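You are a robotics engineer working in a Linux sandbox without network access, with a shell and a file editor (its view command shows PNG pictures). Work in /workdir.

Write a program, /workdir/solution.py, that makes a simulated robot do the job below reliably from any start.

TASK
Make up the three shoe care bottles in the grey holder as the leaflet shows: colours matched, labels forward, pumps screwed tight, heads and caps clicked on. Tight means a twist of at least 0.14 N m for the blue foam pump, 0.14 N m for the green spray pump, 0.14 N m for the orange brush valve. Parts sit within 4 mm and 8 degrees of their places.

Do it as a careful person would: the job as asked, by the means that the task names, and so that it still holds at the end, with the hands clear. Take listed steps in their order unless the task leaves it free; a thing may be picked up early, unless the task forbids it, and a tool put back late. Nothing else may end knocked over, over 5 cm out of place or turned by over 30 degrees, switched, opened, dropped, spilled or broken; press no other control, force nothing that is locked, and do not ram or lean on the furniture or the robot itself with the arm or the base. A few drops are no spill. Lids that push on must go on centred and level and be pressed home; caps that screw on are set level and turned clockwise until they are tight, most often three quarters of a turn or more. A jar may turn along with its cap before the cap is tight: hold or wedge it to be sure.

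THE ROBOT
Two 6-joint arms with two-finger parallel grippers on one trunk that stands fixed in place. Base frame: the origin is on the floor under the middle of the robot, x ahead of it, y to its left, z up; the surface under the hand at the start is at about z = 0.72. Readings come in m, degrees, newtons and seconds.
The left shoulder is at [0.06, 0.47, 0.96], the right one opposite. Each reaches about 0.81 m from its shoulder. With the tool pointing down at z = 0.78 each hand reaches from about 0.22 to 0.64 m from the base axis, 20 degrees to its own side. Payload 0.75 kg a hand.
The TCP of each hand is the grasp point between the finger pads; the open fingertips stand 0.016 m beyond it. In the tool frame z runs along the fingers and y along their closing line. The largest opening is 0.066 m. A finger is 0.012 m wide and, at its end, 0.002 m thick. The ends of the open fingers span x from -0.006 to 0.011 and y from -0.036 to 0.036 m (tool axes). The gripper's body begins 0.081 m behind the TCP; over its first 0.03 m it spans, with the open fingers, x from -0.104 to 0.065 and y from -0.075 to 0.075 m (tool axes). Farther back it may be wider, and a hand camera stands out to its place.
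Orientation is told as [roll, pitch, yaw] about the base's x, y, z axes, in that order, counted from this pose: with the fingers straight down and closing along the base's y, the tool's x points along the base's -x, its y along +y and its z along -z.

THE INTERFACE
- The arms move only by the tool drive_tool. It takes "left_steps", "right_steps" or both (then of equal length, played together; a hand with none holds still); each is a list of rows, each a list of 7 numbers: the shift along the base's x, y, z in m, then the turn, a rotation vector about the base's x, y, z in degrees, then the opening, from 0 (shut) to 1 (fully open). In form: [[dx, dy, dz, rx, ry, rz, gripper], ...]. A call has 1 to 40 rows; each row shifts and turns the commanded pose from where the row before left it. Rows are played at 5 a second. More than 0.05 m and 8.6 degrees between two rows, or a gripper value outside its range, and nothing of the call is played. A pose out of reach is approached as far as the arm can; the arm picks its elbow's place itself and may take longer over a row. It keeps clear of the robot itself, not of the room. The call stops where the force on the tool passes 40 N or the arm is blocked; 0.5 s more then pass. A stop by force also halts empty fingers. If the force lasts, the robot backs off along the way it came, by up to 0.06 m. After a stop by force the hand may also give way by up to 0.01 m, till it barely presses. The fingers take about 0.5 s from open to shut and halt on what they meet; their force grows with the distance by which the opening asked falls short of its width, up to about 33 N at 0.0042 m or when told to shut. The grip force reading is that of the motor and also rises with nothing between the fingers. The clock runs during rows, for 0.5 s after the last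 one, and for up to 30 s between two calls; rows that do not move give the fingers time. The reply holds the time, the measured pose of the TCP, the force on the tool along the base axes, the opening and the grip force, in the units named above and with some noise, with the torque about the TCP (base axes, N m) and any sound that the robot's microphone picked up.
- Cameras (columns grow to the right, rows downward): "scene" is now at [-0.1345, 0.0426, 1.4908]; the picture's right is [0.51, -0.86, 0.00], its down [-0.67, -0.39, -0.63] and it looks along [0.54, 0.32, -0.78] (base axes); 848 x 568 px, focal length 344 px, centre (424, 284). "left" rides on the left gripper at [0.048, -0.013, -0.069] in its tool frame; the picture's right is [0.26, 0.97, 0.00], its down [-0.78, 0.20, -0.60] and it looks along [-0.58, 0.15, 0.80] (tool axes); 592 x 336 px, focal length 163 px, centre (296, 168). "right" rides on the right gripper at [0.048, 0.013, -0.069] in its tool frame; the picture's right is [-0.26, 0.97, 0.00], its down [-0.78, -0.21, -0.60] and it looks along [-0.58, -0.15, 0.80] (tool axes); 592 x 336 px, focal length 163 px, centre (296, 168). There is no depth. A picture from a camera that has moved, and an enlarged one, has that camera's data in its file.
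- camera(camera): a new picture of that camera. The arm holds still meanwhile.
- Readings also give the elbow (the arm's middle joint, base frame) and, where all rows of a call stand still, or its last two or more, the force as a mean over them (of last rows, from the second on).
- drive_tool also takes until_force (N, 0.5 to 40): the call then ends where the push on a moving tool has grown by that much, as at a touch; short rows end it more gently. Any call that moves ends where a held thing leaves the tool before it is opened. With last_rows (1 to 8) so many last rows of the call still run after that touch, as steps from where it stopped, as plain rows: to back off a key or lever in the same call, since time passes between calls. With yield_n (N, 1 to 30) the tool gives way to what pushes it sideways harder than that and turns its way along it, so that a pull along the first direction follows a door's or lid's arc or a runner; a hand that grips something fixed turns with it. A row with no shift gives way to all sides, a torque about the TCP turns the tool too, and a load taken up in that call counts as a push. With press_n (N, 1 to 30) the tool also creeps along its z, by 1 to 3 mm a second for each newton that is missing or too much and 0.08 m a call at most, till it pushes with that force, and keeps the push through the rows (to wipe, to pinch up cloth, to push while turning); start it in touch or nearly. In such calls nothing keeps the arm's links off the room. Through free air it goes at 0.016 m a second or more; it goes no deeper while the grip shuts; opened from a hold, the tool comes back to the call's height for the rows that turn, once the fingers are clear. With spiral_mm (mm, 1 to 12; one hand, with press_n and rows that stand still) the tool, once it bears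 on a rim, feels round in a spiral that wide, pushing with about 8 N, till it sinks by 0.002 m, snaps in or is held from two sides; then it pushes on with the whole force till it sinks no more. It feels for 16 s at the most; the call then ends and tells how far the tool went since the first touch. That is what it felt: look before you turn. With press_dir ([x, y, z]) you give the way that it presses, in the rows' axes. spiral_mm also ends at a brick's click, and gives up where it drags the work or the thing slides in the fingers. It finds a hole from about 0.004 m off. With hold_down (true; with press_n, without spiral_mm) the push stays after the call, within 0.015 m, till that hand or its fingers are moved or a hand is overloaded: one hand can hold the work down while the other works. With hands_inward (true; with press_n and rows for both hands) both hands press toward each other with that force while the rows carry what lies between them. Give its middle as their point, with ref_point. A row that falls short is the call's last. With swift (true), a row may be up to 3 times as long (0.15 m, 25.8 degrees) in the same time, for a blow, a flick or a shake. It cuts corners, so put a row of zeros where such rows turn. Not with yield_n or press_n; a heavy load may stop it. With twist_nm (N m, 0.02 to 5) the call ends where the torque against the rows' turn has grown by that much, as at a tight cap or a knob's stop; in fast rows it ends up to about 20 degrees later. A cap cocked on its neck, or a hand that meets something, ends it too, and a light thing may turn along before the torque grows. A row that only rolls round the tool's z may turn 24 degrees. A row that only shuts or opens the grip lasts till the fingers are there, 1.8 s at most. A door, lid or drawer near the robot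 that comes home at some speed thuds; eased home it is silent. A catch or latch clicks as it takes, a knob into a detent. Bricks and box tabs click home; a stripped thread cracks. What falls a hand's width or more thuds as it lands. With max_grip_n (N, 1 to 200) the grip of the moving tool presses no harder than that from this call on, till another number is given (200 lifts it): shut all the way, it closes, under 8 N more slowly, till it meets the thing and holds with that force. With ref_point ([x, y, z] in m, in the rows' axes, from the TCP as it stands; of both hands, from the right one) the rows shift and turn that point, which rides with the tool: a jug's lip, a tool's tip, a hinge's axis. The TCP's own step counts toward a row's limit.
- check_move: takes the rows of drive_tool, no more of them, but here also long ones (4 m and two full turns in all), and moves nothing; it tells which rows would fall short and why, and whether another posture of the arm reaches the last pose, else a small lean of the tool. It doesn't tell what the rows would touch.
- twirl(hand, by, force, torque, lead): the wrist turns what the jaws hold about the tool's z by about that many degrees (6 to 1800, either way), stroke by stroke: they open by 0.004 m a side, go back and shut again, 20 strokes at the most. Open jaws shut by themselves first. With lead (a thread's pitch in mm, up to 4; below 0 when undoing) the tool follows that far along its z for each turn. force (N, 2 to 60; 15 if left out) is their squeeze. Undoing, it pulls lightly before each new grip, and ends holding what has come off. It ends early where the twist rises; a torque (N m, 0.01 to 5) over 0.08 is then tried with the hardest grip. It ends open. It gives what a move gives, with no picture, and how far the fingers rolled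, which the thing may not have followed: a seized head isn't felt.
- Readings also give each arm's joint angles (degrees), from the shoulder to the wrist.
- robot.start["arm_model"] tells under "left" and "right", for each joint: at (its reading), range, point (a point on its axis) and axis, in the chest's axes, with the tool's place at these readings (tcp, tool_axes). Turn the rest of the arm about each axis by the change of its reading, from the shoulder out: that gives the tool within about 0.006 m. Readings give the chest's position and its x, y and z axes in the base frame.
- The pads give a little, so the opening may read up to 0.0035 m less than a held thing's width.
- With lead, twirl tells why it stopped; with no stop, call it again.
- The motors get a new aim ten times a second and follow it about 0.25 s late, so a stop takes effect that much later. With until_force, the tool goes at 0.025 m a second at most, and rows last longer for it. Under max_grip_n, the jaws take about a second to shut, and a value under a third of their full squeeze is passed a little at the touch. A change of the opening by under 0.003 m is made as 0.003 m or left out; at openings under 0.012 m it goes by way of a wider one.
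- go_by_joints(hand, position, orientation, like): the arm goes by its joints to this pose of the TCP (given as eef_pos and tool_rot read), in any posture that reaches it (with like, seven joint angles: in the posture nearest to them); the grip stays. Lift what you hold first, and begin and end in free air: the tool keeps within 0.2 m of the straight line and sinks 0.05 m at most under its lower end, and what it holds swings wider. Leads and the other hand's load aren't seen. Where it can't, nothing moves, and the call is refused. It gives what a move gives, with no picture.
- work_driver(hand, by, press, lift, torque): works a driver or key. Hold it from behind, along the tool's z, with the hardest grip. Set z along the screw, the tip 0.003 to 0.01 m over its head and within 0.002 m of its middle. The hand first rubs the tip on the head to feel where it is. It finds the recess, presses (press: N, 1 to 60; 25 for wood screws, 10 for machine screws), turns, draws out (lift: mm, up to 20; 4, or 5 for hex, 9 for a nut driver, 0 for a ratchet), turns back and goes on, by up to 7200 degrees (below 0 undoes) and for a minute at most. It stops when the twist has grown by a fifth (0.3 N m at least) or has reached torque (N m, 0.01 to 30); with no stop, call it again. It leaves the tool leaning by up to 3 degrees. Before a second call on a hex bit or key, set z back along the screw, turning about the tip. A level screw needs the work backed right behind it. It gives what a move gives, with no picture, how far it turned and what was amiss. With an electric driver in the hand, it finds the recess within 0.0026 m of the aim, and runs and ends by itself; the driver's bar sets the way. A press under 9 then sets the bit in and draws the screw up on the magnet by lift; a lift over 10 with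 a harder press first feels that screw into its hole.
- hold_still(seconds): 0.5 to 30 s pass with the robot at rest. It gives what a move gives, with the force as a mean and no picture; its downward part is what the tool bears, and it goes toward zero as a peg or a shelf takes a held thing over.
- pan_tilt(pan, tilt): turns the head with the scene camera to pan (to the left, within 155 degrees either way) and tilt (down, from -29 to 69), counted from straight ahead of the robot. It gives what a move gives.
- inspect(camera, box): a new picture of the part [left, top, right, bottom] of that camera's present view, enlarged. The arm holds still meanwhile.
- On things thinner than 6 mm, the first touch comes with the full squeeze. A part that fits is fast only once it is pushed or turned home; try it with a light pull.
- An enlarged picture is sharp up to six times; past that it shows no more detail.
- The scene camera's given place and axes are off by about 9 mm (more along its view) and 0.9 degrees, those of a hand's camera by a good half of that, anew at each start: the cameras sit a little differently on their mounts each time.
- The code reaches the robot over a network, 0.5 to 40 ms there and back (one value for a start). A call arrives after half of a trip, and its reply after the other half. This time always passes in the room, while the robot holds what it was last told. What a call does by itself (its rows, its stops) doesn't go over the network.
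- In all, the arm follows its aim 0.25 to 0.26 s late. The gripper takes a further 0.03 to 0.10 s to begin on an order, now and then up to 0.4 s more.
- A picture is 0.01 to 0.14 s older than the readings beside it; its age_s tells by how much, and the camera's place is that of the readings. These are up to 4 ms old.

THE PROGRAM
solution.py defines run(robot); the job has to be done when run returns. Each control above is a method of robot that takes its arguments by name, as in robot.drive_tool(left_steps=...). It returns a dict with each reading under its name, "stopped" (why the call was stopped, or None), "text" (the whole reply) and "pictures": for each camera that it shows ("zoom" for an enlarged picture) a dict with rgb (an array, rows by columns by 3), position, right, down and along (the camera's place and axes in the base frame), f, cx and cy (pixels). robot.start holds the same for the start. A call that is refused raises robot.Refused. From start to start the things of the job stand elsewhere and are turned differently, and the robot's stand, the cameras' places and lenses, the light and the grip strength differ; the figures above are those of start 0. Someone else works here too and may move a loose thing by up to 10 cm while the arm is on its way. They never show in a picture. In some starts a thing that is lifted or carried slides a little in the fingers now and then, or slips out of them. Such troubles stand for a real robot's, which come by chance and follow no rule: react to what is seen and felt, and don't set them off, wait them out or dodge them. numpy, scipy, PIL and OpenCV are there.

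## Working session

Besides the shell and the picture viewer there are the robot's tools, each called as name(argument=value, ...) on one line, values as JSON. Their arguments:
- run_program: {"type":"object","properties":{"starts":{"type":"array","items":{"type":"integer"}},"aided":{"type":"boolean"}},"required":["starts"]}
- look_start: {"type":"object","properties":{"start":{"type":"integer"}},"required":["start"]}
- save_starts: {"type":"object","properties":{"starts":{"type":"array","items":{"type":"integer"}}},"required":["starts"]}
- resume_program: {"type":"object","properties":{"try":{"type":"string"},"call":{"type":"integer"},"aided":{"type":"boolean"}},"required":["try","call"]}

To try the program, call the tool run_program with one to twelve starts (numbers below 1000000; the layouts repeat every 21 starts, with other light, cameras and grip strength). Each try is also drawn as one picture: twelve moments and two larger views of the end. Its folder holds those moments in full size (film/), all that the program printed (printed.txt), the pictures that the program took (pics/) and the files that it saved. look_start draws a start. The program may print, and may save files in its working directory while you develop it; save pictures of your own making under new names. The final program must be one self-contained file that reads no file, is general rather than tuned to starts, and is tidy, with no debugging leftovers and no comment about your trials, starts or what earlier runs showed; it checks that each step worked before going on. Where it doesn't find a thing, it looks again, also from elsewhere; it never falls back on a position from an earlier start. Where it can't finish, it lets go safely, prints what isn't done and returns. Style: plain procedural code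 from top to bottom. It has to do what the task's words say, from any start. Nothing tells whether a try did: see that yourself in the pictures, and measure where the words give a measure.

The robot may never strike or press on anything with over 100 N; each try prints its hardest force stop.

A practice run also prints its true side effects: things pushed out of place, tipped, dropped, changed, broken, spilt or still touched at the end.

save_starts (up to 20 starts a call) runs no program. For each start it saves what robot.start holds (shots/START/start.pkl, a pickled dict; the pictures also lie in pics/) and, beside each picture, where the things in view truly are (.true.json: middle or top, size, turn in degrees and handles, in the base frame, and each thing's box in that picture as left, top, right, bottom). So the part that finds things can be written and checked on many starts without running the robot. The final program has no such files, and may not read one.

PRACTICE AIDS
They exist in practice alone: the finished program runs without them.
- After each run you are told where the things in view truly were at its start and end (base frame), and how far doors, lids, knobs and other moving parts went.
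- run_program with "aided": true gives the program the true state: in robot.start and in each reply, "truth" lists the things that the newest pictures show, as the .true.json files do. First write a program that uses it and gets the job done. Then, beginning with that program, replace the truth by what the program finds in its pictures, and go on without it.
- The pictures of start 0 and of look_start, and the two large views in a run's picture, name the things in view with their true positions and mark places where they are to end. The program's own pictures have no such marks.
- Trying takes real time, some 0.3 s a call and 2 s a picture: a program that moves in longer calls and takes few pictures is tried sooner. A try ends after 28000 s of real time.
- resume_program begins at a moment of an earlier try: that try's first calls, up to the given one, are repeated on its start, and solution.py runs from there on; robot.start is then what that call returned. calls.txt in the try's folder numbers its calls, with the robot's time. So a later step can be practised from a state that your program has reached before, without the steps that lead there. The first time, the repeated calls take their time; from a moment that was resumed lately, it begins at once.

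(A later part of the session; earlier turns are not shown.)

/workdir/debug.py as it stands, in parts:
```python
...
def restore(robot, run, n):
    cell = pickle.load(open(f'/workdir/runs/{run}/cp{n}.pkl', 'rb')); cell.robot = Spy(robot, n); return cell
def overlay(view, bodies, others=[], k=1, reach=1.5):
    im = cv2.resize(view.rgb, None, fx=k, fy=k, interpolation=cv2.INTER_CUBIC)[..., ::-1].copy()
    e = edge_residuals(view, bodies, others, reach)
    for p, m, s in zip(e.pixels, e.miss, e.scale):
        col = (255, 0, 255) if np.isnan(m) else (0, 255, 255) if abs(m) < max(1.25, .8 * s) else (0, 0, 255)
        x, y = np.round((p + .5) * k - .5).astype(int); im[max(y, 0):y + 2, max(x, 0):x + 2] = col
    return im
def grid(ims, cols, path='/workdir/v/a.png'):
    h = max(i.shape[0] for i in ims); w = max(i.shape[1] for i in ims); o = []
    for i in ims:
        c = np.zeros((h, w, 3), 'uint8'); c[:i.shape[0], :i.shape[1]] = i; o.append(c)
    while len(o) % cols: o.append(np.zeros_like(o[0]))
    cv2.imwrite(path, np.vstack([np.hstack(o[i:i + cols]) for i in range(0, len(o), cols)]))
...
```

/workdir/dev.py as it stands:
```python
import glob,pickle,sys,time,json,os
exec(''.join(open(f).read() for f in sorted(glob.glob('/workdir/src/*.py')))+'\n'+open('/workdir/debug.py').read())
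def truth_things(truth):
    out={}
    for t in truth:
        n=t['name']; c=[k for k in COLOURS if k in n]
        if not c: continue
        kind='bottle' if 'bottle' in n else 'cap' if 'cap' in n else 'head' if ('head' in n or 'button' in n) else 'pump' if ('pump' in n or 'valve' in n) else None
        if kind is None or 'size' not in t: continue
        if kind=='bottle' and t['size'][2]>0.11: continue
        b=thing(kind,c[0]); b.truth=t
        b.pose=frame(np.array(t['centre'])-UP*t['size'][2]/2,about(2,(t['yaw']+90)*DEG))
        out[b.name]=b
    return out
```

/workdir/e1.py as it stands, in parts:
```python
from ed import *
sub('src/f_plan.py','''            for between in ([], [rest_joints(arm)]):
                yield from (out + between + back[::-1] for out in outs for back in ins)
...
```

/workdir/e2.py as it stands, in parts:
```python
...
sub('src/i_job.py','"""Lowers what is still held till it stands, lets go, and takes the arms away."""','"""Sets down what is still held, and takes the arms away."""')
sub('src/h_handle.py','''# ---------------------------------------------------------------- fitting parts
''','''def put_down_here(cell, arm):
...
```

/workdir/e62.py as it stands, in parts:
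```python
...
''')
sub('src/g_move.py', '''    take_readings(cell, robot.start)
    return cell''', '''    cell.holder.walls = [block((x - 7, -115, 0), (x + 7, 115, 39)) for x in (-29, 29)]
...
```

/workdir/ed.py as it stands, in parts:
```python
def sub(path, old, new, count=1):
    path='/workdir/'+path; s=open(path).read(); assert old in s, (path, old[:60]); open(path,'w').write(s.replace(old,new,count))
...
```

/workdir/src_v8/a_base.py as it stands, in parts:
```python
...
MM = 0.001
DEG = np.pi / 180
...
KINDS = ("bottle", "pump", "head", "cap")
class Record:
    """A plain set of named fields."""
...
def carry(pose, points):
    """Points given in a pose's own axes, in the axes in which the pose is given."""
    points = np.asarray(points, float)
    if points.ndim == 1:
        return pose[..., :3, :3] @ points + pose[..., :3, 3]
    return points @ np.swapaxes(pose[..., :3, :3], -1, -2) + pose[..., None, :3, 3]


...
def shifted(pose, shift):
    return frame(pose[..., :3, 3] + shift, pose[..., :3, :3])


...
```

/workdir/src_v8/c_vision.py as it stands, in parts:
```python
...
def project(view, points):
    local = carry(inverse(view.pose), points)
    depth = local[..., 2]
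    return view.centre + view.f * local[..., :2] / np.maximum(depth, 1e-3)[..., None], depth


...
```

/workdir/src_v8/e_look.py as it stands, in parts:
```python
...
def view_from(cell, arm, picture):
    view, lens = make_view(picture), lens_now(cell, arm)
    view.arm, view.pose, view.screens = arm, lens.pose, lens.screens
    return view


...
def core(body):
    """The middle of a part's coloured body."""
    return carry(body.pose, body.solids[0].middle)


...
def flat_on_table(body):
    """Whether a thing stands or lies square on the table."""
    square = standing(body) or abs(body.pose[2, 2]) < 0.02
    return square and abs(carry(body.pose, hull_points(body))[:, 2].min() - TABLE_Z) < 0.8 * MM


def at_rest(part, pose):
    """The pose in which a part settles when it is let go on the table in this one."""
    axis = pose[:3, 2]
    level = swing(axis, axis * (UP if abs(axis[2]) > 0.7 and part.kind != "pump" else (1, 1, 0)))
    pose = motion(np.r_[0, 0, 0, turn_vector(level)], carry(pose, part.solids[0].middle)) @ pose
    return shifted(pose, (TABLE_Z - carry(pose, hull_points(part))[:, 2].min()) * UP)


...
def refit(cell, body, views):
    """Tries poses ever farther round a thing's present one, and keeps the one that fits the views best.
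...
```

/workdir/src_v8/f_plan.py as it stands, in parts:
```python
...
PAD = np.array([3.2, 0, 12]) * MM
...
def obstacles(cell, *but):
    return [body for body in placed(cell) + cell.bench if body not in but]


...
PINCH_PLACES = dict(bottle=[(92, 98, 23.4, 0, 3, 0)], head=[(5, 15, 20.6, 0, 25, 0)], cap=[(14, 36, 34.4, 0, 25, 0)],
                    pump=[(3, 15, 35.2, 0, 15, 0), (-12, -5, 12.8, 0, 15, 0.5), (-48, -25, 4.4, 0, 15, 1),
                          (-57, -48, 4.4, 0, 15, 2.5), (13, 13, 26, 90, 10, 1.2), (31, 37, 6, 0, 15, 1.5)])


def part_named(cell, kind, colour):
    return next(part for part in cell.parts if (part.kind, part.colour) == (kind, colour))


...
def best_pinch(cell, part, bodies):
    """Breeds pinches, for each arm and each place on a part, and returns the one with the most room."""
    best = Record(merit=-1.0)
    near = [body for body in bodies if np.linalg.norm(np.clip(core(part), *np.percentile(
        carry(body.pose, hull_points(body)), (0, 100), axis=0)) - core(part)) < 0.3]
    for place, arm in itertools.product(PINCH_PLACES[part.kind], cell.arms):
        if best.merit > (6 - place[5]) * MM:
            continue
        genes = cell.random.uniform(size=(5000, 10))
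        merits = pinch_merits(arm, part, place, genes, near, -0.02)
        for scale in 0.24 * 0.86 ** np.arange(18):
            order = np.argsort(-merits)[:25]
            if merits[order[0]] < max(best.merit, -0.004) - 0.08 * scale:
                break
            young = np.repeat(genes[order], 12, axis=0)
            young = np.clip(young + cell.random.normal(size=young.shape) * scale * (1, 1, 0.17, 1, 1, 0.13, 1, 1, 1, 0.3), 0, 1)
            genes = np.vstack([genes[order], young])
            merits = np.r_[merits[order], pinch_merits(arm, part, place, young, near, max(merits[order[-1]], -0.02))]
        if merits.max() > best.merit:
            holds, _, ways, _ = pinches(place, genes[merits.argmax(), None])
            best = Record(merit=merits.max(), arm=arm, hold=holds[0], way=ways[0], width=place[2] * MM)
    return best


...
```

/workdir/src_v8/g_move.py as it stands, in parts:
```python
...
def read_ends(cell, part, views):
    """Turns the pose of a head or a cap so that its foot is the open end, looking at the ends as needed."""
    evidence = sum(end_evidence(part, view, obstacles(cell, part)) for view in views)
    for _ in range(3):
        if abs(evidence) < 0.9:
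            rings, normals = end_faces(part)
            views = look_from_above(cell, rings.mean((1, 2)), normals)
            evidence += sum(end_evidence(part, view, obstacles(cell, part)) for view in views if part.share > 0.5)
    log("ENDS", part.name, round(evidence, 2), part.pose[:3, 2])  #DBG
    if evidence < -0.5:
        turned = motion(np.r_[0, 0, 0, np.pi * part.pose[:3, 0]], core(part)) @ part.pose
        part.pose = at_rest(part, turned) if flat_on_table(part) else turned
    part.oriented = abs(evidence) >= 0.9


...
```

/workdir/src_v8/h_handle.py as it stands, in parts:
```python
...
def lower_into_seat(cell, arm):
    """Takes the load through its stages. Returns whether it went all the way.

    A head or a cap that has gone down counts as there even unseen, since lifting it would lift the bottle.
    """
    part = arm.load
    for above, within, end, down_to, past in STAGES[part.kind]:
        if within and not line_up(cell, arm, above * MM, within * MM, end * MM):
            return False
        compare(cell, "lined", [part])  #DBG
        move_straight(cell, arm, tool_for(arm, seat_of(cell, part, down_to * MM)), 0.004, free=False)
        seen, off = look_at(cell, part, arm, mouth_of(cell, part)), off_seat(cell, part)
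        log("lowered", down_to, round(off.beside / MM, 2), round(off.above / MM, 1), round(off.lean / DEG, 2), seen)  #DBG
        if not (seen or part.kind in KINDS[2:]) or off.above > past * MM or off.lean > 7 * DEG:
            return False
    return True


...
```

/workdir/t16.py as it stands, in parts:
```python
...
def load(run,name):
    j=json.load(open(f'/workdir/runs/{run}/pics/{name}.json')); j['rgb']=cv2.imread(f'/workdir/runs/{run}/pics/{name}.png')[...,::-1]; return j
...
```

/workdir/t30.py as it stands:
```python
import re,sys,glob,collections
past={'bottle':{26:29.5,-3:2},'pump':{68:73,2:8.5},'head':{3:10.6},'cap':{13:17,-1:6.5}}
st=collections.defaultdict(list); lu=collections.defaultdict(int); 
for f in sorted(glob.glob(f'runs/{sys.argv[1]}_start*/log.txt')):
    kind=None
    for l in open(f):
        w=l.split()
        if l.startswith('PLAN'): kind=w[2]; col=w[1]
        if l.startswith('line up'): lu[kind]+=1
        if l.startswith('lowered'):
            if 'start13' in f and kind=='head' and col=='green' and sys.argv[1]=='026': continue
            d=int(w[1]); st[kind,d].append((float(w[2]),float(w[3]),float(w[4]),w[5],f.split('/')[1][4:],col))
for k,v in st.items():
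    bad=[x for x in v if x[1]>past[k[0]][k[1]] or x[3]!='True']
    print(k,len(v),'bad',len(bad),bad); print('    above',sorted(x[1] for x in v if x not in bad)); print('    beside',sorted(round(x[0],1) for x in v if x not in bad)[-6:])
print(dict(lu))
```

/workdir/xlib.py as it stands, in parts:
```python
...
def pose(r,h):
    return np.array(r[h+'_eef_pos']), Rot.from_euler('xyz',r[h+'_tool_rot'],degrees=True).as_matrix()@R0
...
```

```bash
cd /workdir; sed -n 40,105p src/a_base.py; cat src/c_vision.py
```

```text
    return Rotation.from_matrix(matrix).as_rotvec()


def about(axis, angles):
    """Rotation matrices about the x (0), y (1) or z (2) axis."""
    angles = np.asarray(angles, float)
    i, j = (axis + 1) % 3, (axis + 2) % 3
    matrix = np.zeros(angles.shape + (3, 3))
    matrix[..., axis, axis] = 1
    matrix[..., i, i] = matrix[..., j, j] = np.cos(angles)
    matrix[..., j, i] = np.sin(angles)
    matrix[..., i, j] = -np.sin(angles)
    return matrix


def frame(position=(0, 0, 0), axes=np.eye(3)):
    """A pose, or a stack of poses, as 4 x 4 matrices."""
    position, axes = np.asarray(position, float), np.asarray(axes, float)
    pose = np.zeros(np.broadcast_shapes(position.shape[:-1], axes.shape[:-2]) + (4, 4))
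    pose[..., :3, :3], pose[..., :3, 3], pose[..., 3, 3] = axes, position, 1
    return pose


def inverse(pose):
    axes = np.swapaxes(pose[..., :3, :3], -1, -2)
    return frame(-(axes @ pose[..., :3, 3:])[..., 0], axes)


def carry(pose, points):
    """Points given in a pose's own axes, in the axes in which the pose is given."""
    points = np.asarray(points, float)
    if points.ndim == 1:
        return pose[..., :3, :3] @ points + pose[..., :3, 3]
    return points @ np.swapaxes(pose[..., :3, :3], -1, -2) + pose[..., None, :3, 3]


def motion(twist, pivot):
    """The motion that turns about the pivot by twist[3:] and shifts it by twist[:3]."""
    axes = turn(twist[3:])
    return frame(pivot + twist[:3] - axes @ pivot, axes)


def twist_between(start, end):
    return np.r_[end[:3, 3] - start[:3, 3], turn_vector(end[:3, :3] @ start[:3, :3].T)]


def shifted(pose, shift):
    return frame(pose[..., :3, 3] + shift, pose[..., :3, :3])


def angle_between(a, b):
    return np.arccos(np.clip(np.sum(unit(a) * unit(b), axis=-1), -1, 1))


def swing(a, b):
    """The least rotation that takes direction a to direction b."""
    return turn(unit(np.cross(a, b) + [1e-9, 0, 0]) * angle_between(a, b))


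def heading(direction):
    return np.arctan2(direction[..., 1], direction[..., 0])


def wrap(angle):
    return (angle + np.pi) % (2 * np.pi) - np.pi


# ---------------------------------------------------------------- pictures and fitting

TONES = COLOURS + ("dark", "light", "white")
LEAST_STEP = np.array([0.07, 0.07, 0.07, 0.10, 0.08, 0.08])


def tone_maps(rgb):
    """For each tone, how strongly each pixel shows it, with the colour cast taken out."""
    image = cv2.GaussianBlur(rgb.astype(np.float32) / 255, (0, 0), 0.7)
    sample = image[::4, ::4].reshape(-1, 3)
    top, low = sample.max(1), sample.min(1)
    greys = sample[(top > 0.25) & (top < 0.97) & (top - low < 0.25 * top)]
    if len(greys) > 200:
        cast = np.median(greys / greys.mean(1, keepdims=True), axis=0) / (1.025, 1.01, 0.965)
        image = image / cast.astype(np.float32)
    red, green, blue = cv2.split(image)
    top = cv2.GaussianBlur(np.maximum(np.maximum(red, green), blue), (0, 0), 5) + 0.06
    least = np.minimum(np.minimum(red, green), blue)
    light = (red + green + blue) / 3 / top
    maps = [np.minimum(blue - green, 0.67 * (blue - red)) / top,
            np.minimum(green - red, green - blue) / top,
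            np.minimum(red - green, 2 * (green - blue) + 0.3 * (red - green)) / top]
    return [np.maximum(m, 0) for m in maps] + [-light, light, least / top]


def lens_of(picture):
    """A picture's camera, with its pose as read: x to the right, y down, z along the view."""
    u, _, vt = np.linalg.svd(np.c_[picture["right"], picture["down"], picture["along"]])
    return Record(pose=frame(picture["position"], u @ vt), f=picture["f"], screens=[],
                  centre=np.array([picture["cx"], picture["cy"]]) - 0.5, size=np.array(np.shape(picture["rgb"])[1::-1]))


def make_view(picture):
    view = lens_of(picture)
    view.maps = tone_maps(np.asarray(picture["rgb"]))
    view.brightness = np.max(picture["rgb"], axis=2).astype(np.float32)
    view.rgb = np.asarray(picture["rgb"])  #DBG
    return view


def project(view, points):
    local = carry(inverse(view.pose), points)
    depth = local[..., 2]
    return view.centre + view.f * local[..., :2] / np.maximum(depth, 1e-3)[..., None], depth


def rays(view, pixels):
    """Directions through the pixels, one unit long along the view."""
    flat = (np.asarray(pixels, float) - view.centre) / view.f
    return np.concatenate([flat, np.ones(flat.shape[:-1] + (1,))], -1) @ view.pose[:3, :3].T


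def on_level(view, pixels, z):
    ray = rays(view, pixels)
    return view.pose[:3, 3] + ray * ((z - view.pose[2, 3]) / np.minimum(ray[..., 2], -1e-6))[..., None]


def in_picture(view, pixels, border=2):
    return np.all((pixels >= border) & (pixels < view.size - border), axis=-1)


def read_map(image, pixels):
    flat = pixels.reshape(-1, 2).astype(np.float32)
    padded = np.zeros((-(-len(flat) // 1024) * 1024 or 1024, 2), np.float32)
    padded[:len(flat)] = flat
    values = cv2.remap(image, padded.reshape(-1, 1024, 2), None, cv2.INTER_LINEAR, borderMode=cv2.BORDER_REPLICATE)
    return values.ravel()[:len(flat)].reshape(pixels.shape[:-1])


def ray_depths(origin, directions, body, piece):
    """Where each ray enters a solid; infinity if it misses."""
    into = inverse(body.pose)
    start, local = carry(into, origin), directions @ into[:3, :3].T
    depths = np.full(len(local), np.inf)
    offset = piece.middle - start
    near = np.flatnonzero(np.sum(np.cross(unit(local), offset) ** 2, axis=1) < piece.radius ** 2)
    if len(near):
        rate = local[near] @ piece.planes[:, :3].T
        cross = -(piece.planes[:, :3] @ start + piece.planes[:, 3]) / np.where(rate == 0, 1e-12, rate)
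        enter = np.where(rate < 0, cross, -np.inf).max(1)
        leave = np.where(rate >= 0, cross, np.inf).min(1)
        hit = (enter < leave) & (leave > 0)
        depths[near[hit]] = enter[hit]
    return depths


def outline(view, points, count):
    """Samples round the outline of a convex set of points: places, pixels, outward normals."""
    pixels, depth = project(view, points)
    keep = depth > 0.012
    points, pixels, depth = points[keep], pixels[keep], depth[keep]
    if len(points) < 3 or np.any(pixels.max(0) < 0) or np.any(pixels.min(0) > view.size):
        return None
    a = cv2.convexHull(pixels.astype(np.float32), returnPoints=False).ravel()
    b = np.roll(a, -1)
    sides = pixels[b] - pixels[a]
    lengths = np.linalg.norm(sides, axis=1) + 1e-9
    ends = np.cumsum(lengths)
    step = np.clip(ends[-1] / count, 2.0, 12.0)
    along = np.arange(step / 2, ends[-1], step)
    k = np.searchsorted(ends, along)
    part = 1 - (ends[k] - along) / lengths[k]
    a, b = a[k], b[k]
    share = part * depth[a] / (part * depth[a] + (1 - part) * depth[b])
    places = points[a] + share[:, None] * (points[b] - points[a])
    normals = sides[k][:, ::-1] * (1, -1) / lengths[k, None]
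    spots = pixels[a] + part[:, None] * sides[k]
    keep = in_picture(view, spots, 4)
    return (places[keep], spots[keep], normals[keep]) if keep.any() else None


def visible_edges(view, bodies, others):
    """The bodies' edges that should show in the view, given everything that can hide them."""
    eye = view.pose[:3, 3]
    found, pieces = [], []
    for index, body in enumerate(bodies):
        facing = [m for m in body.marks
                  if unit(carry(inverse(body.pose), eye) - m.points.mean(0)) @ m.normal > 0.2]
        for piece in [s for s in body.solids if s.tone] + facing:
            samples = outline(view, carry(body.pose, piece.points), 70)
            if samples is not None:
                tags = (index, TONES.index(piece.tone), len(pieces), hasattr(piece, "normal"))
                found.append(np.c_[samples[0], samples[1], samples[2], np.tile(tags, (len(samples[0]), 1))])
                pieces.append(piece)
    table = np.vstack(found) if found else np.zeros((0, 11))
    owner, tone, source, flat = table[:, 7:].T.astype(int)
    pixels, normals = table[:, 3:5], table[:, 5:7]
    depth = np.tile(project(view, table[:, :3])[1], 2)
    probes = rays(view, np.vstack([pixels + 2.5 * normals, pixels - 1.5 * normals]))
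    hidden = np.zeros(len(probes), bool)
    behind, behind_tone = np.full(len(probes), np.inf), np.full(len(probes), -1)
    numbers = {piece: k for k, piece in enumerate(pieces)}
    for body in bodies + [b for b in others + view.screens if b not in bodies]:
        own_mark = np.tile((flat == 1) & np.array([b is body for b in bodies], bool)[owner], 2)
        for piece in body.solids:
            hits = ray_depths(eye, probes, body, piece)
            hits[(np.tile(source, 2) == numbers.get(piece, -1)) | own_mark] = np.inf
            hidden |= hits < depth - 0.3 * MM
            nearer = hits < behind
            behind[nearer], behind_tone[nearer] = hits[nearer], TONES.index(piece.tone) if piece.tone else -1
    count = len(table)
    keep = ~hidden[:count] & ~hidden[count:] & (behind_tone[:count] != tone)
    visible_edges.pieces = [pieces[k] for k in source[keep]]  #DBG
    return Record(places=table[keep, :3], normals=normals[keep], owner=owner[keep], tone=tone[keep])


def edge_steps(view, tone, inner, outer):
    """How well the pairs of pixels look like the two sides of an edge of each tone, from 0 up."""
    steps = np.zeros(inner.shape[:-1], np.float32)
    for k in np.unique(tone):
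        inside, outside = read_map(view.maps[k], inner[tone == k]), read_map(view.maps[k], outer[tone == k])
        step = (inside - outside) / LEAST_STEP[k]
        steps[tone == k] = step * (outside < 0.8 * inside) if k < len(COLOURS) else step
    return np.maximum(steps, 0)


def match_edges(view, pixels, normals, tone, reach):
    """For each expected edge, how far along its normal the picture shows it (nan: not at all)."""
    reach = np.maximum(reach, 2.5)[:, None]
    offsets = np.linspace(-1, 1, 33) * reach
    gap = np.maximum(1.25, reach / 10)
    line = pixels[:, None] + offsets[..., None] * normals[:, None]
    across, along = (gap * normals)[:, None], (normals[:, ::-1] * (1, -1))[:, None]
    steps = sum(edge_steps(view, tone, line - across + s * along, line + across + s * along) for s in (-0.7, 0.7)) / 2
    before, here, after = steps[:, :-2], steps[:, 1:-1], steps[:, 2:]
    peaks = (here >= before) & (here > after) & (here > 0.5) & in_picture(view, line[:, 1:-1])
    merit = peaks * np.minimum(here, 3) ** 0.7 * np.exp(-(offsets[:, 1:-1] / reach) ** 2)
    rows, best = np.arange(len(pixels)), merit.argmax(1)
    a, b, c = before[rows, best], here[rows, best], after[rows, best]
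    found = offsets[rows, best + 1] + (a - c) / np.minimum(a - 2 * b + c, -1e-6) * reach[:, 0] / 32
    return np.where(merit[rows, best] > 0, found, np.nan)


def likely(shift_mm, turn_deg, axes=np.eye(3)):
    """The covariance of a motion, from how far along and about each axis it is likely to go."""
    both = np.kron(np.eye(2), axes)
    sigma = np.r_[np.broadcast_to(shift_mm, 3) * MM, np.broadcast_to(turn_deg, 3) * DEG] + 1e-6
    return both * sigma ** 2 @ both.T


def mover(members, pivot, spread):
    """Views or bodies that may move as one."""
    return Record(members=members, pivot=np.array(pivot, float), twist=np.zeros(6), spread=spread)


def edge_residuals(view, bodies, others, reach_mm):
    edges = visible_edges(view, bodies, others)
    edges.pixels, edges.depth = project(view, edges.places)
    edges.scale = view.f * MM / np.maximum(edges.depth, 0.05)
    edges.miss = match_edges(view, edges.pixels, edges.normals, edges.tone, reach_mm * edges.scale)
    return edges


def fit(views, bodies, others, movers, reaches):
    """Moves the movers till the bodies' edges lie on those in the views.

    Each mover is left with its twist and the covariance that remains. Returns, per body, how many
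    edge samples should show and how many do.
    """
    starts = {member: member.pose for mv in movers for member in mv.members}
    prior = np.zeros((6 * len(movers),) * 2)
    for k, mv in enumerate(movers):
        prior[6 * k:6 * k + 6, 6 * k:6 * k + 6] = np.linalg.inv(mv.spread)
    twist, normal = np.ravel([mv.twist for mv in movers]), prior

    def apply_twists():
        for member, pose in starts.items():
            member.pose = pose
        for k, mv in enumerate(movers):
            mv.twist = twist[6 * k:6 * k + 6]
            for member in mv.members:
                member.pose = motion(mv.twist, mv.pivot) @ member.pose

    apply_twists()
    for reach in reaches:
        rows, misses, noise, gate = [], [], [], []
        for view in views:
            edges = edge_residuals(view, bodies, others, reach)
            seen = ~np.isnan(edges.miss)
            flat = np.sum(edges.normals * (edges.pixels - view.centre), axis=1) / view.f
            pull = np.c_[edges.normals, -flat] @ view.pose[:3, :3].T * (view.f / edges.depth)[:, None]
            jacobian = np.zeros((len(pull), len(prior)))
            for k, mv in enumerate(movers):
                moves = np.array([body in mv.members for body in bodies], float)[edges.owner]
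                moves -= view in mv.members
                lever = edges.places - mv.pivot - mv.twist[:3]
                jacobian[:, 6 * k:6 * k + 6] = np.c_[pull, np.cross(lever, pull)] * moves[:, None]
            rows.append(jacobian[seen])
            misses.append(edges.miss[seen])
            noise.append((np.hypot(1.0, 0.5 * edges.scale) * np.where(edges.tone < 3, 1, 1.6))[seen])
            gate.append(np.maximum(0.7, 0.3 * reach * edges.scale)[seen])
        rows, misses, noise, gate = map(np.concatenate, (rows, misses, noise, gate))
        step = np.zeros(len(prior))
        for widen in (3, 2, 1.4, 1, 1):
            weight = 1 / (1 + ((misses - rows @ step) / (gate * widen)) ** 2) ** 2 / np.maximum(noise, gate) ** 2
            normal = prior + rows.T * weight @ rows
            step = np.linalg.solve(normal, rows.T * weight @ misses - prior @ twist)
        twist += step
        apply_twists()
    expected, agreed = np.zeros(len(bodies)), np.zeros(len(bodies))
    for view in views:
        edges = edge_residuals(view, bodies, others, 1.5)
        good = np.abs(np.nan_to_num(edges.miss, nan=99)) < np.maximum(1.25, 0.8 * edges.scale)
        view.tally = (good.sum(), len(good))  #DBG
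        expected += np.bincount(edges.owner, minlength=len(bodies))
        agreed += np.bincount(edges.owner[good], minlength=len(bodies))
    for k, mv in enumerate(movers):
        mv.remains = np.linalg.inv(normal)[6 * k:6 * k + 6, 6 * k:6 * k + 6]
    return Record(expected=expected, agreed=agreed, share=agreed / np.maximum(expected, 1))


def motion_scores(view, edges, motions, blur):
    """Scores each of the motions by how well the moved edges lie on the picture's, within a blur in pixels."""
    if not len(edges.places):
        return np.zeros(len(motions))
    pick = slice(None, None, len(edges.places) // 250 + 1)
    pixels = project(view, carry(motions, edges.places[pick]))[0].swapaxes(0, 1)
    across = blur * edges.normals[pick, None]
    steps = edge_steps(view, edges.tone[pick], pixels - across, pixels + across)
    return np.mean(np.minimum(steps, np.where(edges.tone[pick] < 3, 3, 2)[:, None]) * in_picture(view, pixels), axis=0)


def search(views, bodies, others, spread, pivot, reach_mm):
    """The motion, within a spread, that best lays the bodies on the pictures."""
    draws, twist = np.random.default_rng(0).normal(size=(2000, 6)) @ np.linalg.cholesky(spread).T, np.zeros(6)
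    sights = [(view, visible_edges(view, bodies, others)) for view in views]
    for scale, share in ((1.3, 1), (0.45, 0.7), (0.15, 0.4)):
        twists, scores = twist + scale * draws, np.zeros(len(draws))
        axes = Rotation.from_rotvec(twists[:, 3:]).as_matrix()
        motions = frame(pivot + twists[:, :3] - axes @ pivot, axes)
        for view, edges in sights:
            if len(edges.places):
                blur = share * reach_mm * MM * view.f / np.median(project(view, edges.places)[1])
                scores += len(edges.places) * motion_scores(view, edges, motions, max(blur, 1.5))
        twist = twists[scores.argmax()] if scores.any() else twist
    return twist


def clear_sight(view, points, bodies):
    """Which of the points the camera sees, with none of the bodies in the way."""
    pixels, depth = project(view, points)
    seen = in_picture(view, pixels, 4) & (depth > 0.03)
    eye = view.pose[:3, 3]
    for body in bodies + view.screens:
        for piece in body.solids:
            seen[seen] = ray_depths(eye, points[seen] - eye, body, piece) > 0.995
    return seen
```

```bash
cd /workdir; export OMP_NUM_THREADS=1; for r in 028 029 030 031; do echo == $r; python3 t30.py $r | grep " bad " | grep -v "^('bottle" | cut -c1-700; done; grep -h "TROUBLE" runs/03[012]_start*/log.txt runs/029_start*/log.txt | sed -E 's/(blue|green|orange) //' | cut -c1-70 | sort | uniq -c | sort -rn
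```

```text
== 028
('pump', 68) 35 bad 0 []
('pump', 2) 35 bad 3 [(1.64, 11.8, 0.8, 'True', 'start20', 'blue'), (3.83, 13.0, 0.82, 'True', 'start33', 'blue'), (3.61, 13.1, 0.78, 'True', 'start33', 'blue')]
('head', 3) 32 bad 3 [(2.33, 11.7, 1.18, 'True', 'start20', 'green'), (2.45, 12.0, 0.8, 'True', 'start20', 'green'), (4.13, 11.6, 1.34, 'True', 'start31', 'orange')]
('cap', 13) 32 bad 0 []
('cap', -1) 32 bad 5 [(4.34, 7.4, 0.75, 'True', 'start33', 'blue'), (4.4, 6.9, 1.45, 'True', 'start33', 'orange'), (2.49, 7.0, 1.14, 'True', 'start33', 'orange'), (3.22, 6.9, 0.18, 'True', 'start33', 'orange'), (3.62, 7.9, 1.04, 'True', 'start33', 'orange')]
== 029
('pump', 68) 34 bad 0 []
('pump', 2) 34 bad 1 [(2.86, 13.4, 0.94, 'True', 'start38', 'green')]
('head', 3) 44 bad 11 [(4.43, 11.9, 1.26, 'True', 'start36', 'orange'), (2.63, 11.1, 0.7, 'True', 'start37', 'orange'), (2.42, 11.2, 0.67, 'True', 'start37', 'orange'), (3.73, 11.3, 0.86, 'True', 'start40', 'orange'), (3.11, 12.4, 1.18, 'True', 'start40', 'orange'), (3.69, 10.8, 0.23, 'True', 'start40', 'orange'), (4.05, 12.6, 1.23, 'True', 'start40', 'orange'), (2.34, 11.3, 0.67, 'True', 'start43', 'orange'), (2.11, 11.1, 0.55, 'True', 'start43', 'orange'), (3.09, 11.6, 0.83, 'True', 'start43', 'orange'), (2.51, 11.2, 0.92, 'True', 'start45', 'green')]
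('cap', 13) 32 bad 0 []
('cap', -1) 32 bad 0 []
== 030
('pump', 68) 37 bad 0 []
('pump', 2) 36 bad 1 [(2.38, 13.1, 1.02, 'True', 'start49', 'green')]
('head', 3) 32 bad 2 [(3.23, 12.2, 1.38, 'True', 'start54', 'blue'), (3.46, 12.8, 1.65, 'True', 'start56', 'blue')]
('cap', 13) 30 bad 0 []
('cap', -1) 30 bad 0 []
== 031
('pump', 68) 38 bad 0 []
('pump', 2) 38 bad 2 [(3.63, 13.8, 1.55, 'True', 'start59', 'green'), (4.28, 11.8, 1.74, 'True', 'start59', 'green')]
('head', 3) 40 bad 4 [(3.97, 10.9, 1.13, 'True', 'start57', 'green'), (4.07, 12.5, 0.83, 'True', 'start60', 'blue'), (2.31, 11.4, 0.81, 'True', 'start68', 'blue'), (3.14, 12.0, 1.21, 'True', 'start68', 'blue')]
('cap', 13) 36 bad 0 []
('cap', -1) 36 bad 0 []
      9 TROUBLE the head is not where it was 
      8 TROUBLE no clear path 
      7 TROUBLE there is no place for the bottle 
      6 TROUBLE the bottle would not go home 
      6 TROUBLE not found: pump 
      5 TROUBLE there is less room round the pump than it seemed 
      5 TROUBLE the pump slipped out of the fingers 
      5 TROUBLE the cap is not where it was 
      5 TROUBLE the bottle slipped out of the fingers 
      4 TROUBLE the head slipped out of the fingers 
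      4 TROUBLE the bottle is not where it was 
      3 TROUBLE there is no way to take the cap 
      3 TROUBLE the pump is not where it was 
      2 TROUBLE the pump did not come up with the hand 
      2 TROUBLE the head would not go home 
      2 TROUBLE the cap slipped out of the fingers 
      1 TROUBLE there is less room round the head than it seemed 
      1 TROUBLE the pump would not go home 
      1 TROUBLE the head does not sit right 
      1 TROUBLE the fingers missed the cap 
      1 TROUBLE the cap would not go home 
      1 TROUBLE the bottle did not come up with the hand 
      1 TROUBLE the bottle did not come free 
      1 TROUBLE not found: cap 
      1 TROUBLE not found: bottle, blue pump 
```

```bash
cd /workdir; cat > p1.py <<'E'
from ed import *
sub('src/h_handle.py','''    A head or a cap that has gone down counts as there even unseen, since lifting it would lift the bottle.
''','''    A part that has gone down onto its bottle counts as there even unseen, since lifting it would lift the bottle.
''')
sub('src/h_handle.py','''        if not (seen or part.kind in KINDS[2:]) or off.above > past * MM or off.lean > 7 * DEG:
''','''        on_bottle = part.kind != "bottle" and down_to < 20
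        if not (seen or on_bottle) or off.above > past * MM or off.lean > 7 * DEG:
''')
sub('src/f_plan.py','''(31, 37, 6, 0, 15, 1.5)])
''','''(31, 37, 6, 0, 15, 1.5)])
PINCH_PLACES["orange head"] = [(4, 9, 20.6, 0, 15, 0)]
''')
sub('src/f_plan.py','''itertools.product(PINCH_PLACES[part.kind], cell.arms)''','''itertools.product(PINCH_PLACES.get(part.name, PINCH_PLACES[part.kind]), cell.arms)''')
sub('src/g_move.py','''        part.pose = at_rest(part, turned) if flat_on_table(part) else turned
''','''        part.pose = at_rest(part, turned) if flat_on_table(part) else turned
        refit(cell, part, views)
''')
E
python3 p1.py; cat > t64.py <<'E'
from dev import *
import json
from PIL import Image
def pic(run, n):
    import glob
    f = glob.glob(f'/workdir/runs/{run}/pics/{n}_*.json')[0]
    d = json.load(open(f)); d['rgb'] = np.asarray(Image.open(f[:-5] + '.png').convert('RGB')); return d
cell = restore(Record(start={}, Refused=0), '032_start70', 799)
import glob
print(sorted(glob.glob('/workdir/runs/032_start70/pics/79*.json')), sorted(glob.glob('/workdir/runs/032_start70/pics/80*.json')))
print(open(sorted(glob.glob('/workdir/runs/032_start70/pics/79*.json'))[-1]).read()[:600])
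E
python3 t64.py; grep -n "^79[3-9]" runs/032_start70/calls.txt | cut -c1-150
```

```text
['/workdir/runs/032_start70/pics/796_zoom.json', '/workdir/runs/032_start70/pics/797_zoom.json', '/workdir/runs/032_start70/pics/798_zoom.json'] ['/workdir/runs/032_start70/pics/801_zoom.json', '/workdir/runs/032_start70/pics/802_zoom.json', '/workdir/runs/032_start70/pics/803_zoom.json', '/workdir/runs/032_start70/pics/804_zoom.json', '/workdir/runs/032_start70/pics/805_zoom.json', '/workdir/runs/032_start70/pics/806_zoom.json']
{"position": [-0.1245, 0.0085, 1.4893], "right": [0.103, -0.9947, 0.0], "down": [-0.7844, -0.0812, -0.6149], "along": [0.6117, 0.0633, -0.7886], "f": 2362.9, "cx": 469.1, "cy": 500.5, "age_s": 0.032}
793:793 1424.4 s drive_tool
794:794 1424.5 s inspect
795:795 1424.5 s inspect
796:796 1424.6 s inspect
797:797 1424.8 s inspect
798:798 1424.9 s inspect
799:799 1425.0 s inspect
```

```bash
cd /workdir; export OMP_NUM_THREADS=1; python3 - <<'E'
from ed import *
sub('src/g_move.py','''        refit(cell, part, views)
''','''        if views:
            refit(cell, part, views)
''')
E
ls runs/032_start70/pics | grep json | tr '\n' ' ' | cut -c1-100;  ls runs/032_start70/pics | grep json | grep -E "^(78|79|80|81)" | tr '\n' ' '; grep -E "^(80[0-9]|810) " runs/032_start70/calls.txt | cut -c1-100
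```

```text
000_left.json 000_right.json 000_scene.json 006_scene.json 007_zoom.json 008_zoom.json 009_zoom.json
780_zoom.json 782_zoom.json 783_zoom.json 786_zoom.json 787_zoom.json 796_zoom.json 797_zoom.json 798_zoom.json 801_zoom.json 802_zoom.json 803_zoom.json 804_zoom.json 805_zoom.json 806_zoom.json 810_right.json 811_zoom.json 813_right.json 814_zoom.json 800 1446.3 s drive_tool
801 1447.0 s drive_tool
802 1447.0 s camera
803 1455.8 s drive_tool
804 1459.3 s drive_tool
805 1459.3 s inspect
806 1459.5 s inspect
807 1459.6 s inspect
808 1459.7 s inspect
809 1459.8 s inspect
810 1459.9 s inspect
```

```bash
cd /workdir; export OMP_NUM_THREADS=1; cat > t64.py <<'E'
from dev import *
import json, glob, time
from PIL import Image
def pic(run, n):
    f = glob.glob(f'/workdir/runs/{run}/pics/{n}_*.json')[0]
    d = json.load(open(f)); d['rgb'] = np.asarray(Image.open(f[:-5] + '.png').convert('RGB')); return d
cell = restore(Record(start={}, Refused=0), '032_start70', 799)
views = [view_from(cell, None, pic('032_start70', n)) for n in range(801, 807)]
part = part_named(cell, 'head', 'orange')
print(core(part) / MM, part.pose[:3, 2])
print(refit(cell, part, views)); print(core(part) / MM, part.pose[:3, 2])
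for n in (776,):
    cell = restore(Record(start={}, Refused=0), '032_start70', n)
    part = part_named(cell, 'head', 'orange'); part.failed = []
    p = best_pinch(cell, part, obstacles(cell, part)); print(p.merit / MM, carry(p.hold, PAD) / MM, carry(p.hold, np.array([3.2, 0, 16.5]) * MM) / MM)
E
python3 t64.py; cat log.txt | cut -c1-300; grep -h "orange head\|brush" runs/032_start70/*.txt | grep -v "guess\|PLAN\|PINCH\|TROUBLE\|ENDS\|Setback\|Looking" | head -5 | cut -c1-200
```

```text
[532 -305.03 735.75] [-0 0 -1]
0.06862745098039216
[532 -305.03 735.75] [-0 0 -1]
4.846444748453101 [1.12 -0.12 11.54] [1.52 -1.48 7.27]
  refit orange head -88 0.07 [0 0 0 0 0 0] -98 0.08 [-3.1 -0.9 0.1 0 0 0] -98 0.10 [-0.2 1.3 0 -0 -0.1 -0]
  refit orange head -14 0.44 [0 0 0 0 0 0] 17 0.60 [-10.2 4.5 0.1 0 -0 -0] 10 0.61 [-10.3 4.5 -0.1 0 -0 -0]
  refit orange head 21 0.70 [0 0 0 0 0 0] 15 0.70 [0 0 0.1 0 0 0] 5 0.70 [0 -0 -0.1 -0 -0 -0.1]
CHECKPOINT 884 hover orange head
SEATED orange head True 0.95 0.08 0.3 0.52
```

```bash
cd /workdir; export OMP_NUM_THREADS=1; cat > t64.py <<'E'
from dev import *
import json, glob, time
from PIL import Image
def pic(run, n):
    f = glob.glob(f'/workdir/runs/{run}/pics/{n}_*.json')[0]
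    d = json.load(open(f)); d['rgb'] = np.asarray(Image.open(f[:-5] + '.png').convert('RGB')); return d
cell = restore(Record(start={}, Refused=0), '032_start70', 799)
views = [view_from(cell, None, pic('032_start70', n)) for n in range(801, 807)]
part = part_named(cell, 'head', 'orange')
sight = core(part) - views[0].pose[:3, 3]
part.pose = shifted(part.pose, sight * 9.5 * MM / sight[2] * (1, 1, 0))
print(core(part) / MM, part.pose[:3, 2])
print(refit(cell, part, views)); print(core(part) / MM, part.pose[:3, 2])
ims = []
for v in (views[2], views[5]):
    px = project(v, core(part))[0].astype(int)
    im = overlay(v, [part], k=4); ims.append(im[max(4 * px[1] - 200, 0):4 * px[1] + 200, max(4 * px[0] - 200, 0):4 * px[0] + 200])
grid(ims, 2, '/tmp/a.png')
E
python3 t64.py; cat log.txt | cut -c1-300
```

```text
[523.77 -301.15 735.75] [-0 0 -1]
0.01680672268907563
[523.77 -301.15 735.75] [-0 0 -1]
  refit orange head -115 0.02 [0 0 0 0 0 0] -98 0.08 [5.1 -4.8 0 -0 0 0] -98 0.10 [8 -2.5 -0 0 -0 0]
```

View /tmp/a.png

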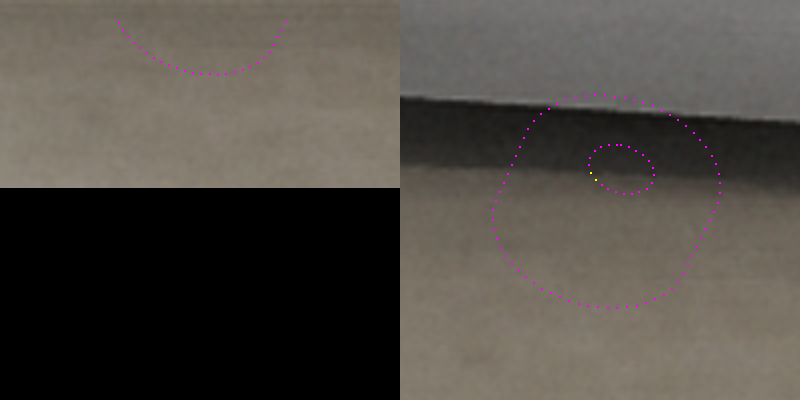

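```bash
cd /workdir; export OMP_NUM_THREADS=1; ls runs/032_start70/pics | grep json | grep -E "^(81|82|83|84)" | tr '\n' ' '; sed -i 's/range(801, 807)/range(int(sys.argv[1]), int(sys.argv[1]) + 6)/; s/^part.pose = shifted.*/if len(sys.argv) > 2: part.pose = shifted(part.pose, sight * 9.5 * MM \/ sight[2] * (1, 1, 0))/' t64.py
```

```text
810_right.json 811_zoom.json 813_right.json 814_zoom.json 825_zoom.json 826_zoom.json 827_zoom.json 828_zoom.json 829_zoom.json 830_zoom.json 833_right.json 834_zoom.json 836_right.json 837_zoom.json 848_zoom.json 849_zoom.json 
```

```bash
cd /workdir; export OMP_NUM_THREADS=1; python3 t64.py 825;  cat log.txt | cut -c1-300
```

```text
[532 -305.03 735.75] [-0 0 -1]
0.0784313725490196
[532 -305.03 735.75] [-0 0 -1]
  refit orange head -86 0.08 [0 0 0 0 0 0] -90 0.12 [-2.3 -10.4 -0.1 -0 -0 0] -99 0.11 [-0.7 -8.6 -0 0 0 -0]
```

View /tmp/a.png

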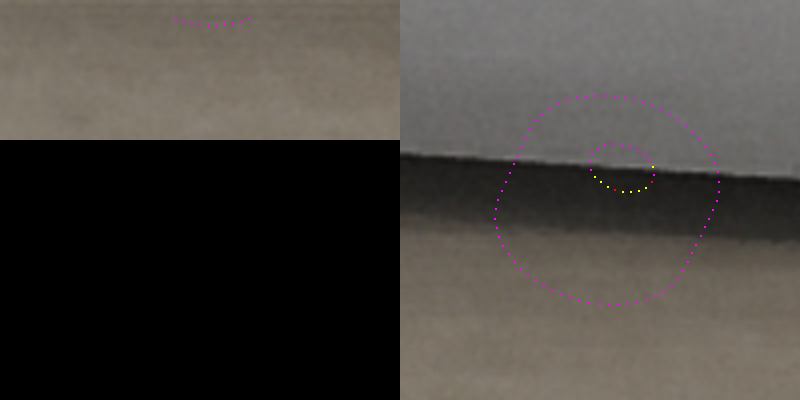

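```bash
cd /workdir; export OMP_NUM_THREADS=1; python3 t64.py 848;  cat log.txt | cut -c1-300
```

```text
[532 -305.03 735.75] [-0 0 -1]
0.7666666666666667
[522.77 -300.68 735.83] [0 0 -1]
  refit orange head -56 0.23 [0 0 0 0 0 0] 58 0.77 [-9.2 4.3 0.1 0 -0 0]
```

View /tmp/a.png

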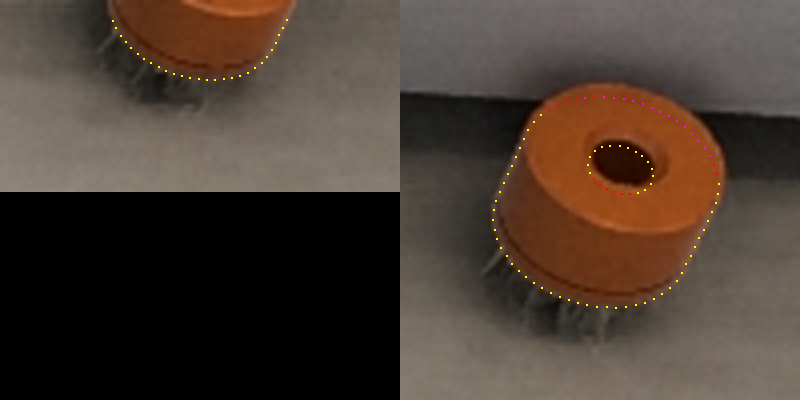

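```bash
cd /workdir; python3 - <<'E'
from ed import *
sub('src/f_plan.py','[(4, 9, 20.6, 0, 15, 0)]','[(4, 8, 20.6, 0, 15, 0)]')
E
for f in runs/02[89]_start*/log.txt runs/03[0-2]_start*/log.txt; do grep -B1 "TROUBLE.*slipped" $f | grep -v "^--" | paste - - | sed "s|^|$(echo $f | cut -d/ -f2) |" | sed -E 's/ F \[.*T \[[^]]*\]//' | cut -c1-250; done
```

```text
028_start27   #945 1713.9 r 92 [413.8 -417.8 1061.3] w0.0 g 19.1  stopped in row 11 (right hand): the held thing left the tool; the commanded pose is now the measured one heard: thud	TROUBLE the blue head slipped out of the fingers
029_start41   #1093 1902.6 r 28 [436.2 -86.6 931.2] w0.0 g 25.9  stopped in row 21 (right hand): the held thing left the tool; the commanded pose is now the measured one heard: thud hardest press of base, trunk or arm so far: 50 N	TROUBLE the orange 
029_start42   #232  386.8 l 33 [395.5 323 913.1] w0.0 g 19.9  stopped in row 13 (left hand): the held thing left the tool; the commanded pose is now the measured one	TROUBLE the orange bottle slipped out of the fingers 
030_start46   #638 1185.0 l 12 [521.8 113 862.9] w4.3 g 32.1  stopped in row 8 (left hand): the held thing left the tool; the commanded pose is now the measured one	TROUBLE the blue pump slipped out of the fingers 
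030_start47   #86  184.2 l 39 [268 505 1031] w65.8 g 0.1  stopped in row 1 (right hand): the held thing left the tool; the commanded pose is now the measured one	TROUBLE the orange cap slipped out of the fingers 
030_start48   #724 1382.5 l 21 [487.4 86.6 891.3] w0.0 g 16.5  stopped in row 15 (left hand): the held thing left the tool; the commanded pose is now the measured one	TROUBLE the blue head slipped out of the fingers 
030_start49   #332  624.4 r 50 [334.2 -218.1 844.1] w0.0 g 26.1  stopped in row 11 (right hand): the held thing left the tool; the commanded pose is now the measured one	TROUBLE the green pump slipped out of the fingers 
030_start53   #568 1016.0 r 41 [390 -352.8 791.2] w0.0 g 21.9  stopped in row 29 (right hand): the held thing left the tool; the commanded pose is now the measured one	TROUBLE the orange pump slipped out of the fingers 
030_start53   #765 1371.6 r 23 [435.5 -332.1 780.7] w0.0 g 22.8  stopped in row 10 (right hand): the held thing left the tool; the commanded pose is now the measured one	TROUBLE the green head slipped out of the fingers 
030_start55   #242  398.5 l 26 [466.2 82.8 931.8] w0.0 g 16.6  stopped in row 20 (left hand): the held thing left the tool; the commanded pose is now the measured one heard: thud	TROUBLE the blue pump slipped out of the fingers 
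031_start65   #205  374.8 l 22 [465.3 51.7 845.1] w0.0 g 13.3  stopped in row 18 (left hand): the held thing left the tool; the commanded pose is now the measured one	TROUBLE the orange bottle slipped out of the fingers 
031_start67   #184  329.0 l 36 [455 139.6 834.5] w23.4 g 33.0  stopped in row 17 (left hand): the held thing left the tool; the commanded pose is now the measured one	TROUBLE the orange bottle slipped out of the fingers 
031_start69   #248  479.2 r 18 [473.8 -13.6 845.9] w0.0 g 23.6  stopped in row 7 (right hand): the held thing left the tool; the commanded pose is now the measured one	TROUBLE the orange bottle slipped out of the fingers 
031_start69   #455  873.9 r 44 [405.2 -346.5 805.6] w0.0 g 26.0  stopped in row 7 (right hand): the held thing left the tool; the commanded pose is now the measured one	TROUBLE the green pump slipped out of the fingers 
032_start70   #766 1358.3 r 11 [530 -177.3 751] w12.4 g 32.0  stopped in row 2 (right hand): the force on the tool passed its limit at 40 N (the readings are from after the stop); the commanded pose is now the measured one	TROUBLE the orange head sli
032_start70   #789 1407.8 r 11 [526.3 -174.2 810.6] w12.4 g 31.3  	TROUBLE the orange head slipped out of the fingers 
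032_start80   #96  209.8 l 30 [515.4 435.4 899.4] w0.0 g 18.4  stopped in row 6 (left hand): the held thing left the tool; the commanded pose is now the measured one	TROUBLE the green bottle slipped out of the fingers 
```

```bash
cd /workdir; export OMP_NUM_THREADS=1; (python3 mock.py - 14 big > /tmp/m1.txt 2>&1 &  python3 mock.py - 3 slip nudge > /tmp/m2.txt 2>&1; wait); tail -5 /tmp/m1.txt /tmp/m2.txt | cut -c1-200; grep -c CRASH v/m14/log.txt v/m3/log.txt
```

```text
v/m14/log.txt:0
v/m3/log.txt:0
tail: option used in invalid context -- 5
```

```bash
cd /workdir; tail -n 5 /tmp/m1.txt | cut -c1-200; tail -n 5 /tmp/m2.txt | cut -c1-200; tail -n 1 v/m14/log.txt; tail -n 1 v/m3/log.txt; ls -la v/m14/log.txt v/m3/log.txt; cat build.py
```

```text
Setback: there is less room round the green bottle than it seemed.
Setback: the green bottle did not come up with the hand.
Setback: the blue pump cannot be set there as it is held.
All three bottles are made up.
lay 14 cpu 259 robot 1519 hits {} on ['bB', 'gB', 'oB', 'bP', 'gP', 'oP', 'bH', 'gH', 'oH', 'bC', 'gC', 'oC']
Looking for the orange pump.
Setback: the orange pump slipped out of the fingers.
Looking for the orange pump.
All three bottles are made up.
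lay 3 cpu 242 robot 1332 hits {} on ['bB', 'gB', 'oB', 'bP', 'gP', 'oP', 'bH', 'gH', 'oH', 'bC', 'gC', 'oC']
END [] 1517.9000000001572
END [] 1331.1000000001263
-rw-r--r-- 1 agent agent 109356 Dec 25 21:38 v/m14/log.txt
-rw-r--r-- 1 agent agent  96537 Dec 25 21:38 v/m3/log.txt
import glob,sys,re
final='final' in sys.argv
src=''.join(open(f).read() for f in sorted(glob.glob('/workdir/src/*.py')))
if final:
    src=''.join(l for l in src.splitlines(True) if '#DBG' not in l)
else:
    src+='\n\n'+open('/workdir/debug.py').read()
    for a in sys.argv[1:]: src+='\n\n'+open(a).read()
open('/workdir/solution.py','w').write(src); print(len(src.splitlines()),'lines')
```

```bash
cd /workdir; rm -rf src_v9; cp -r src src_v9; python3 build.py
```

```text
2569 lines
```

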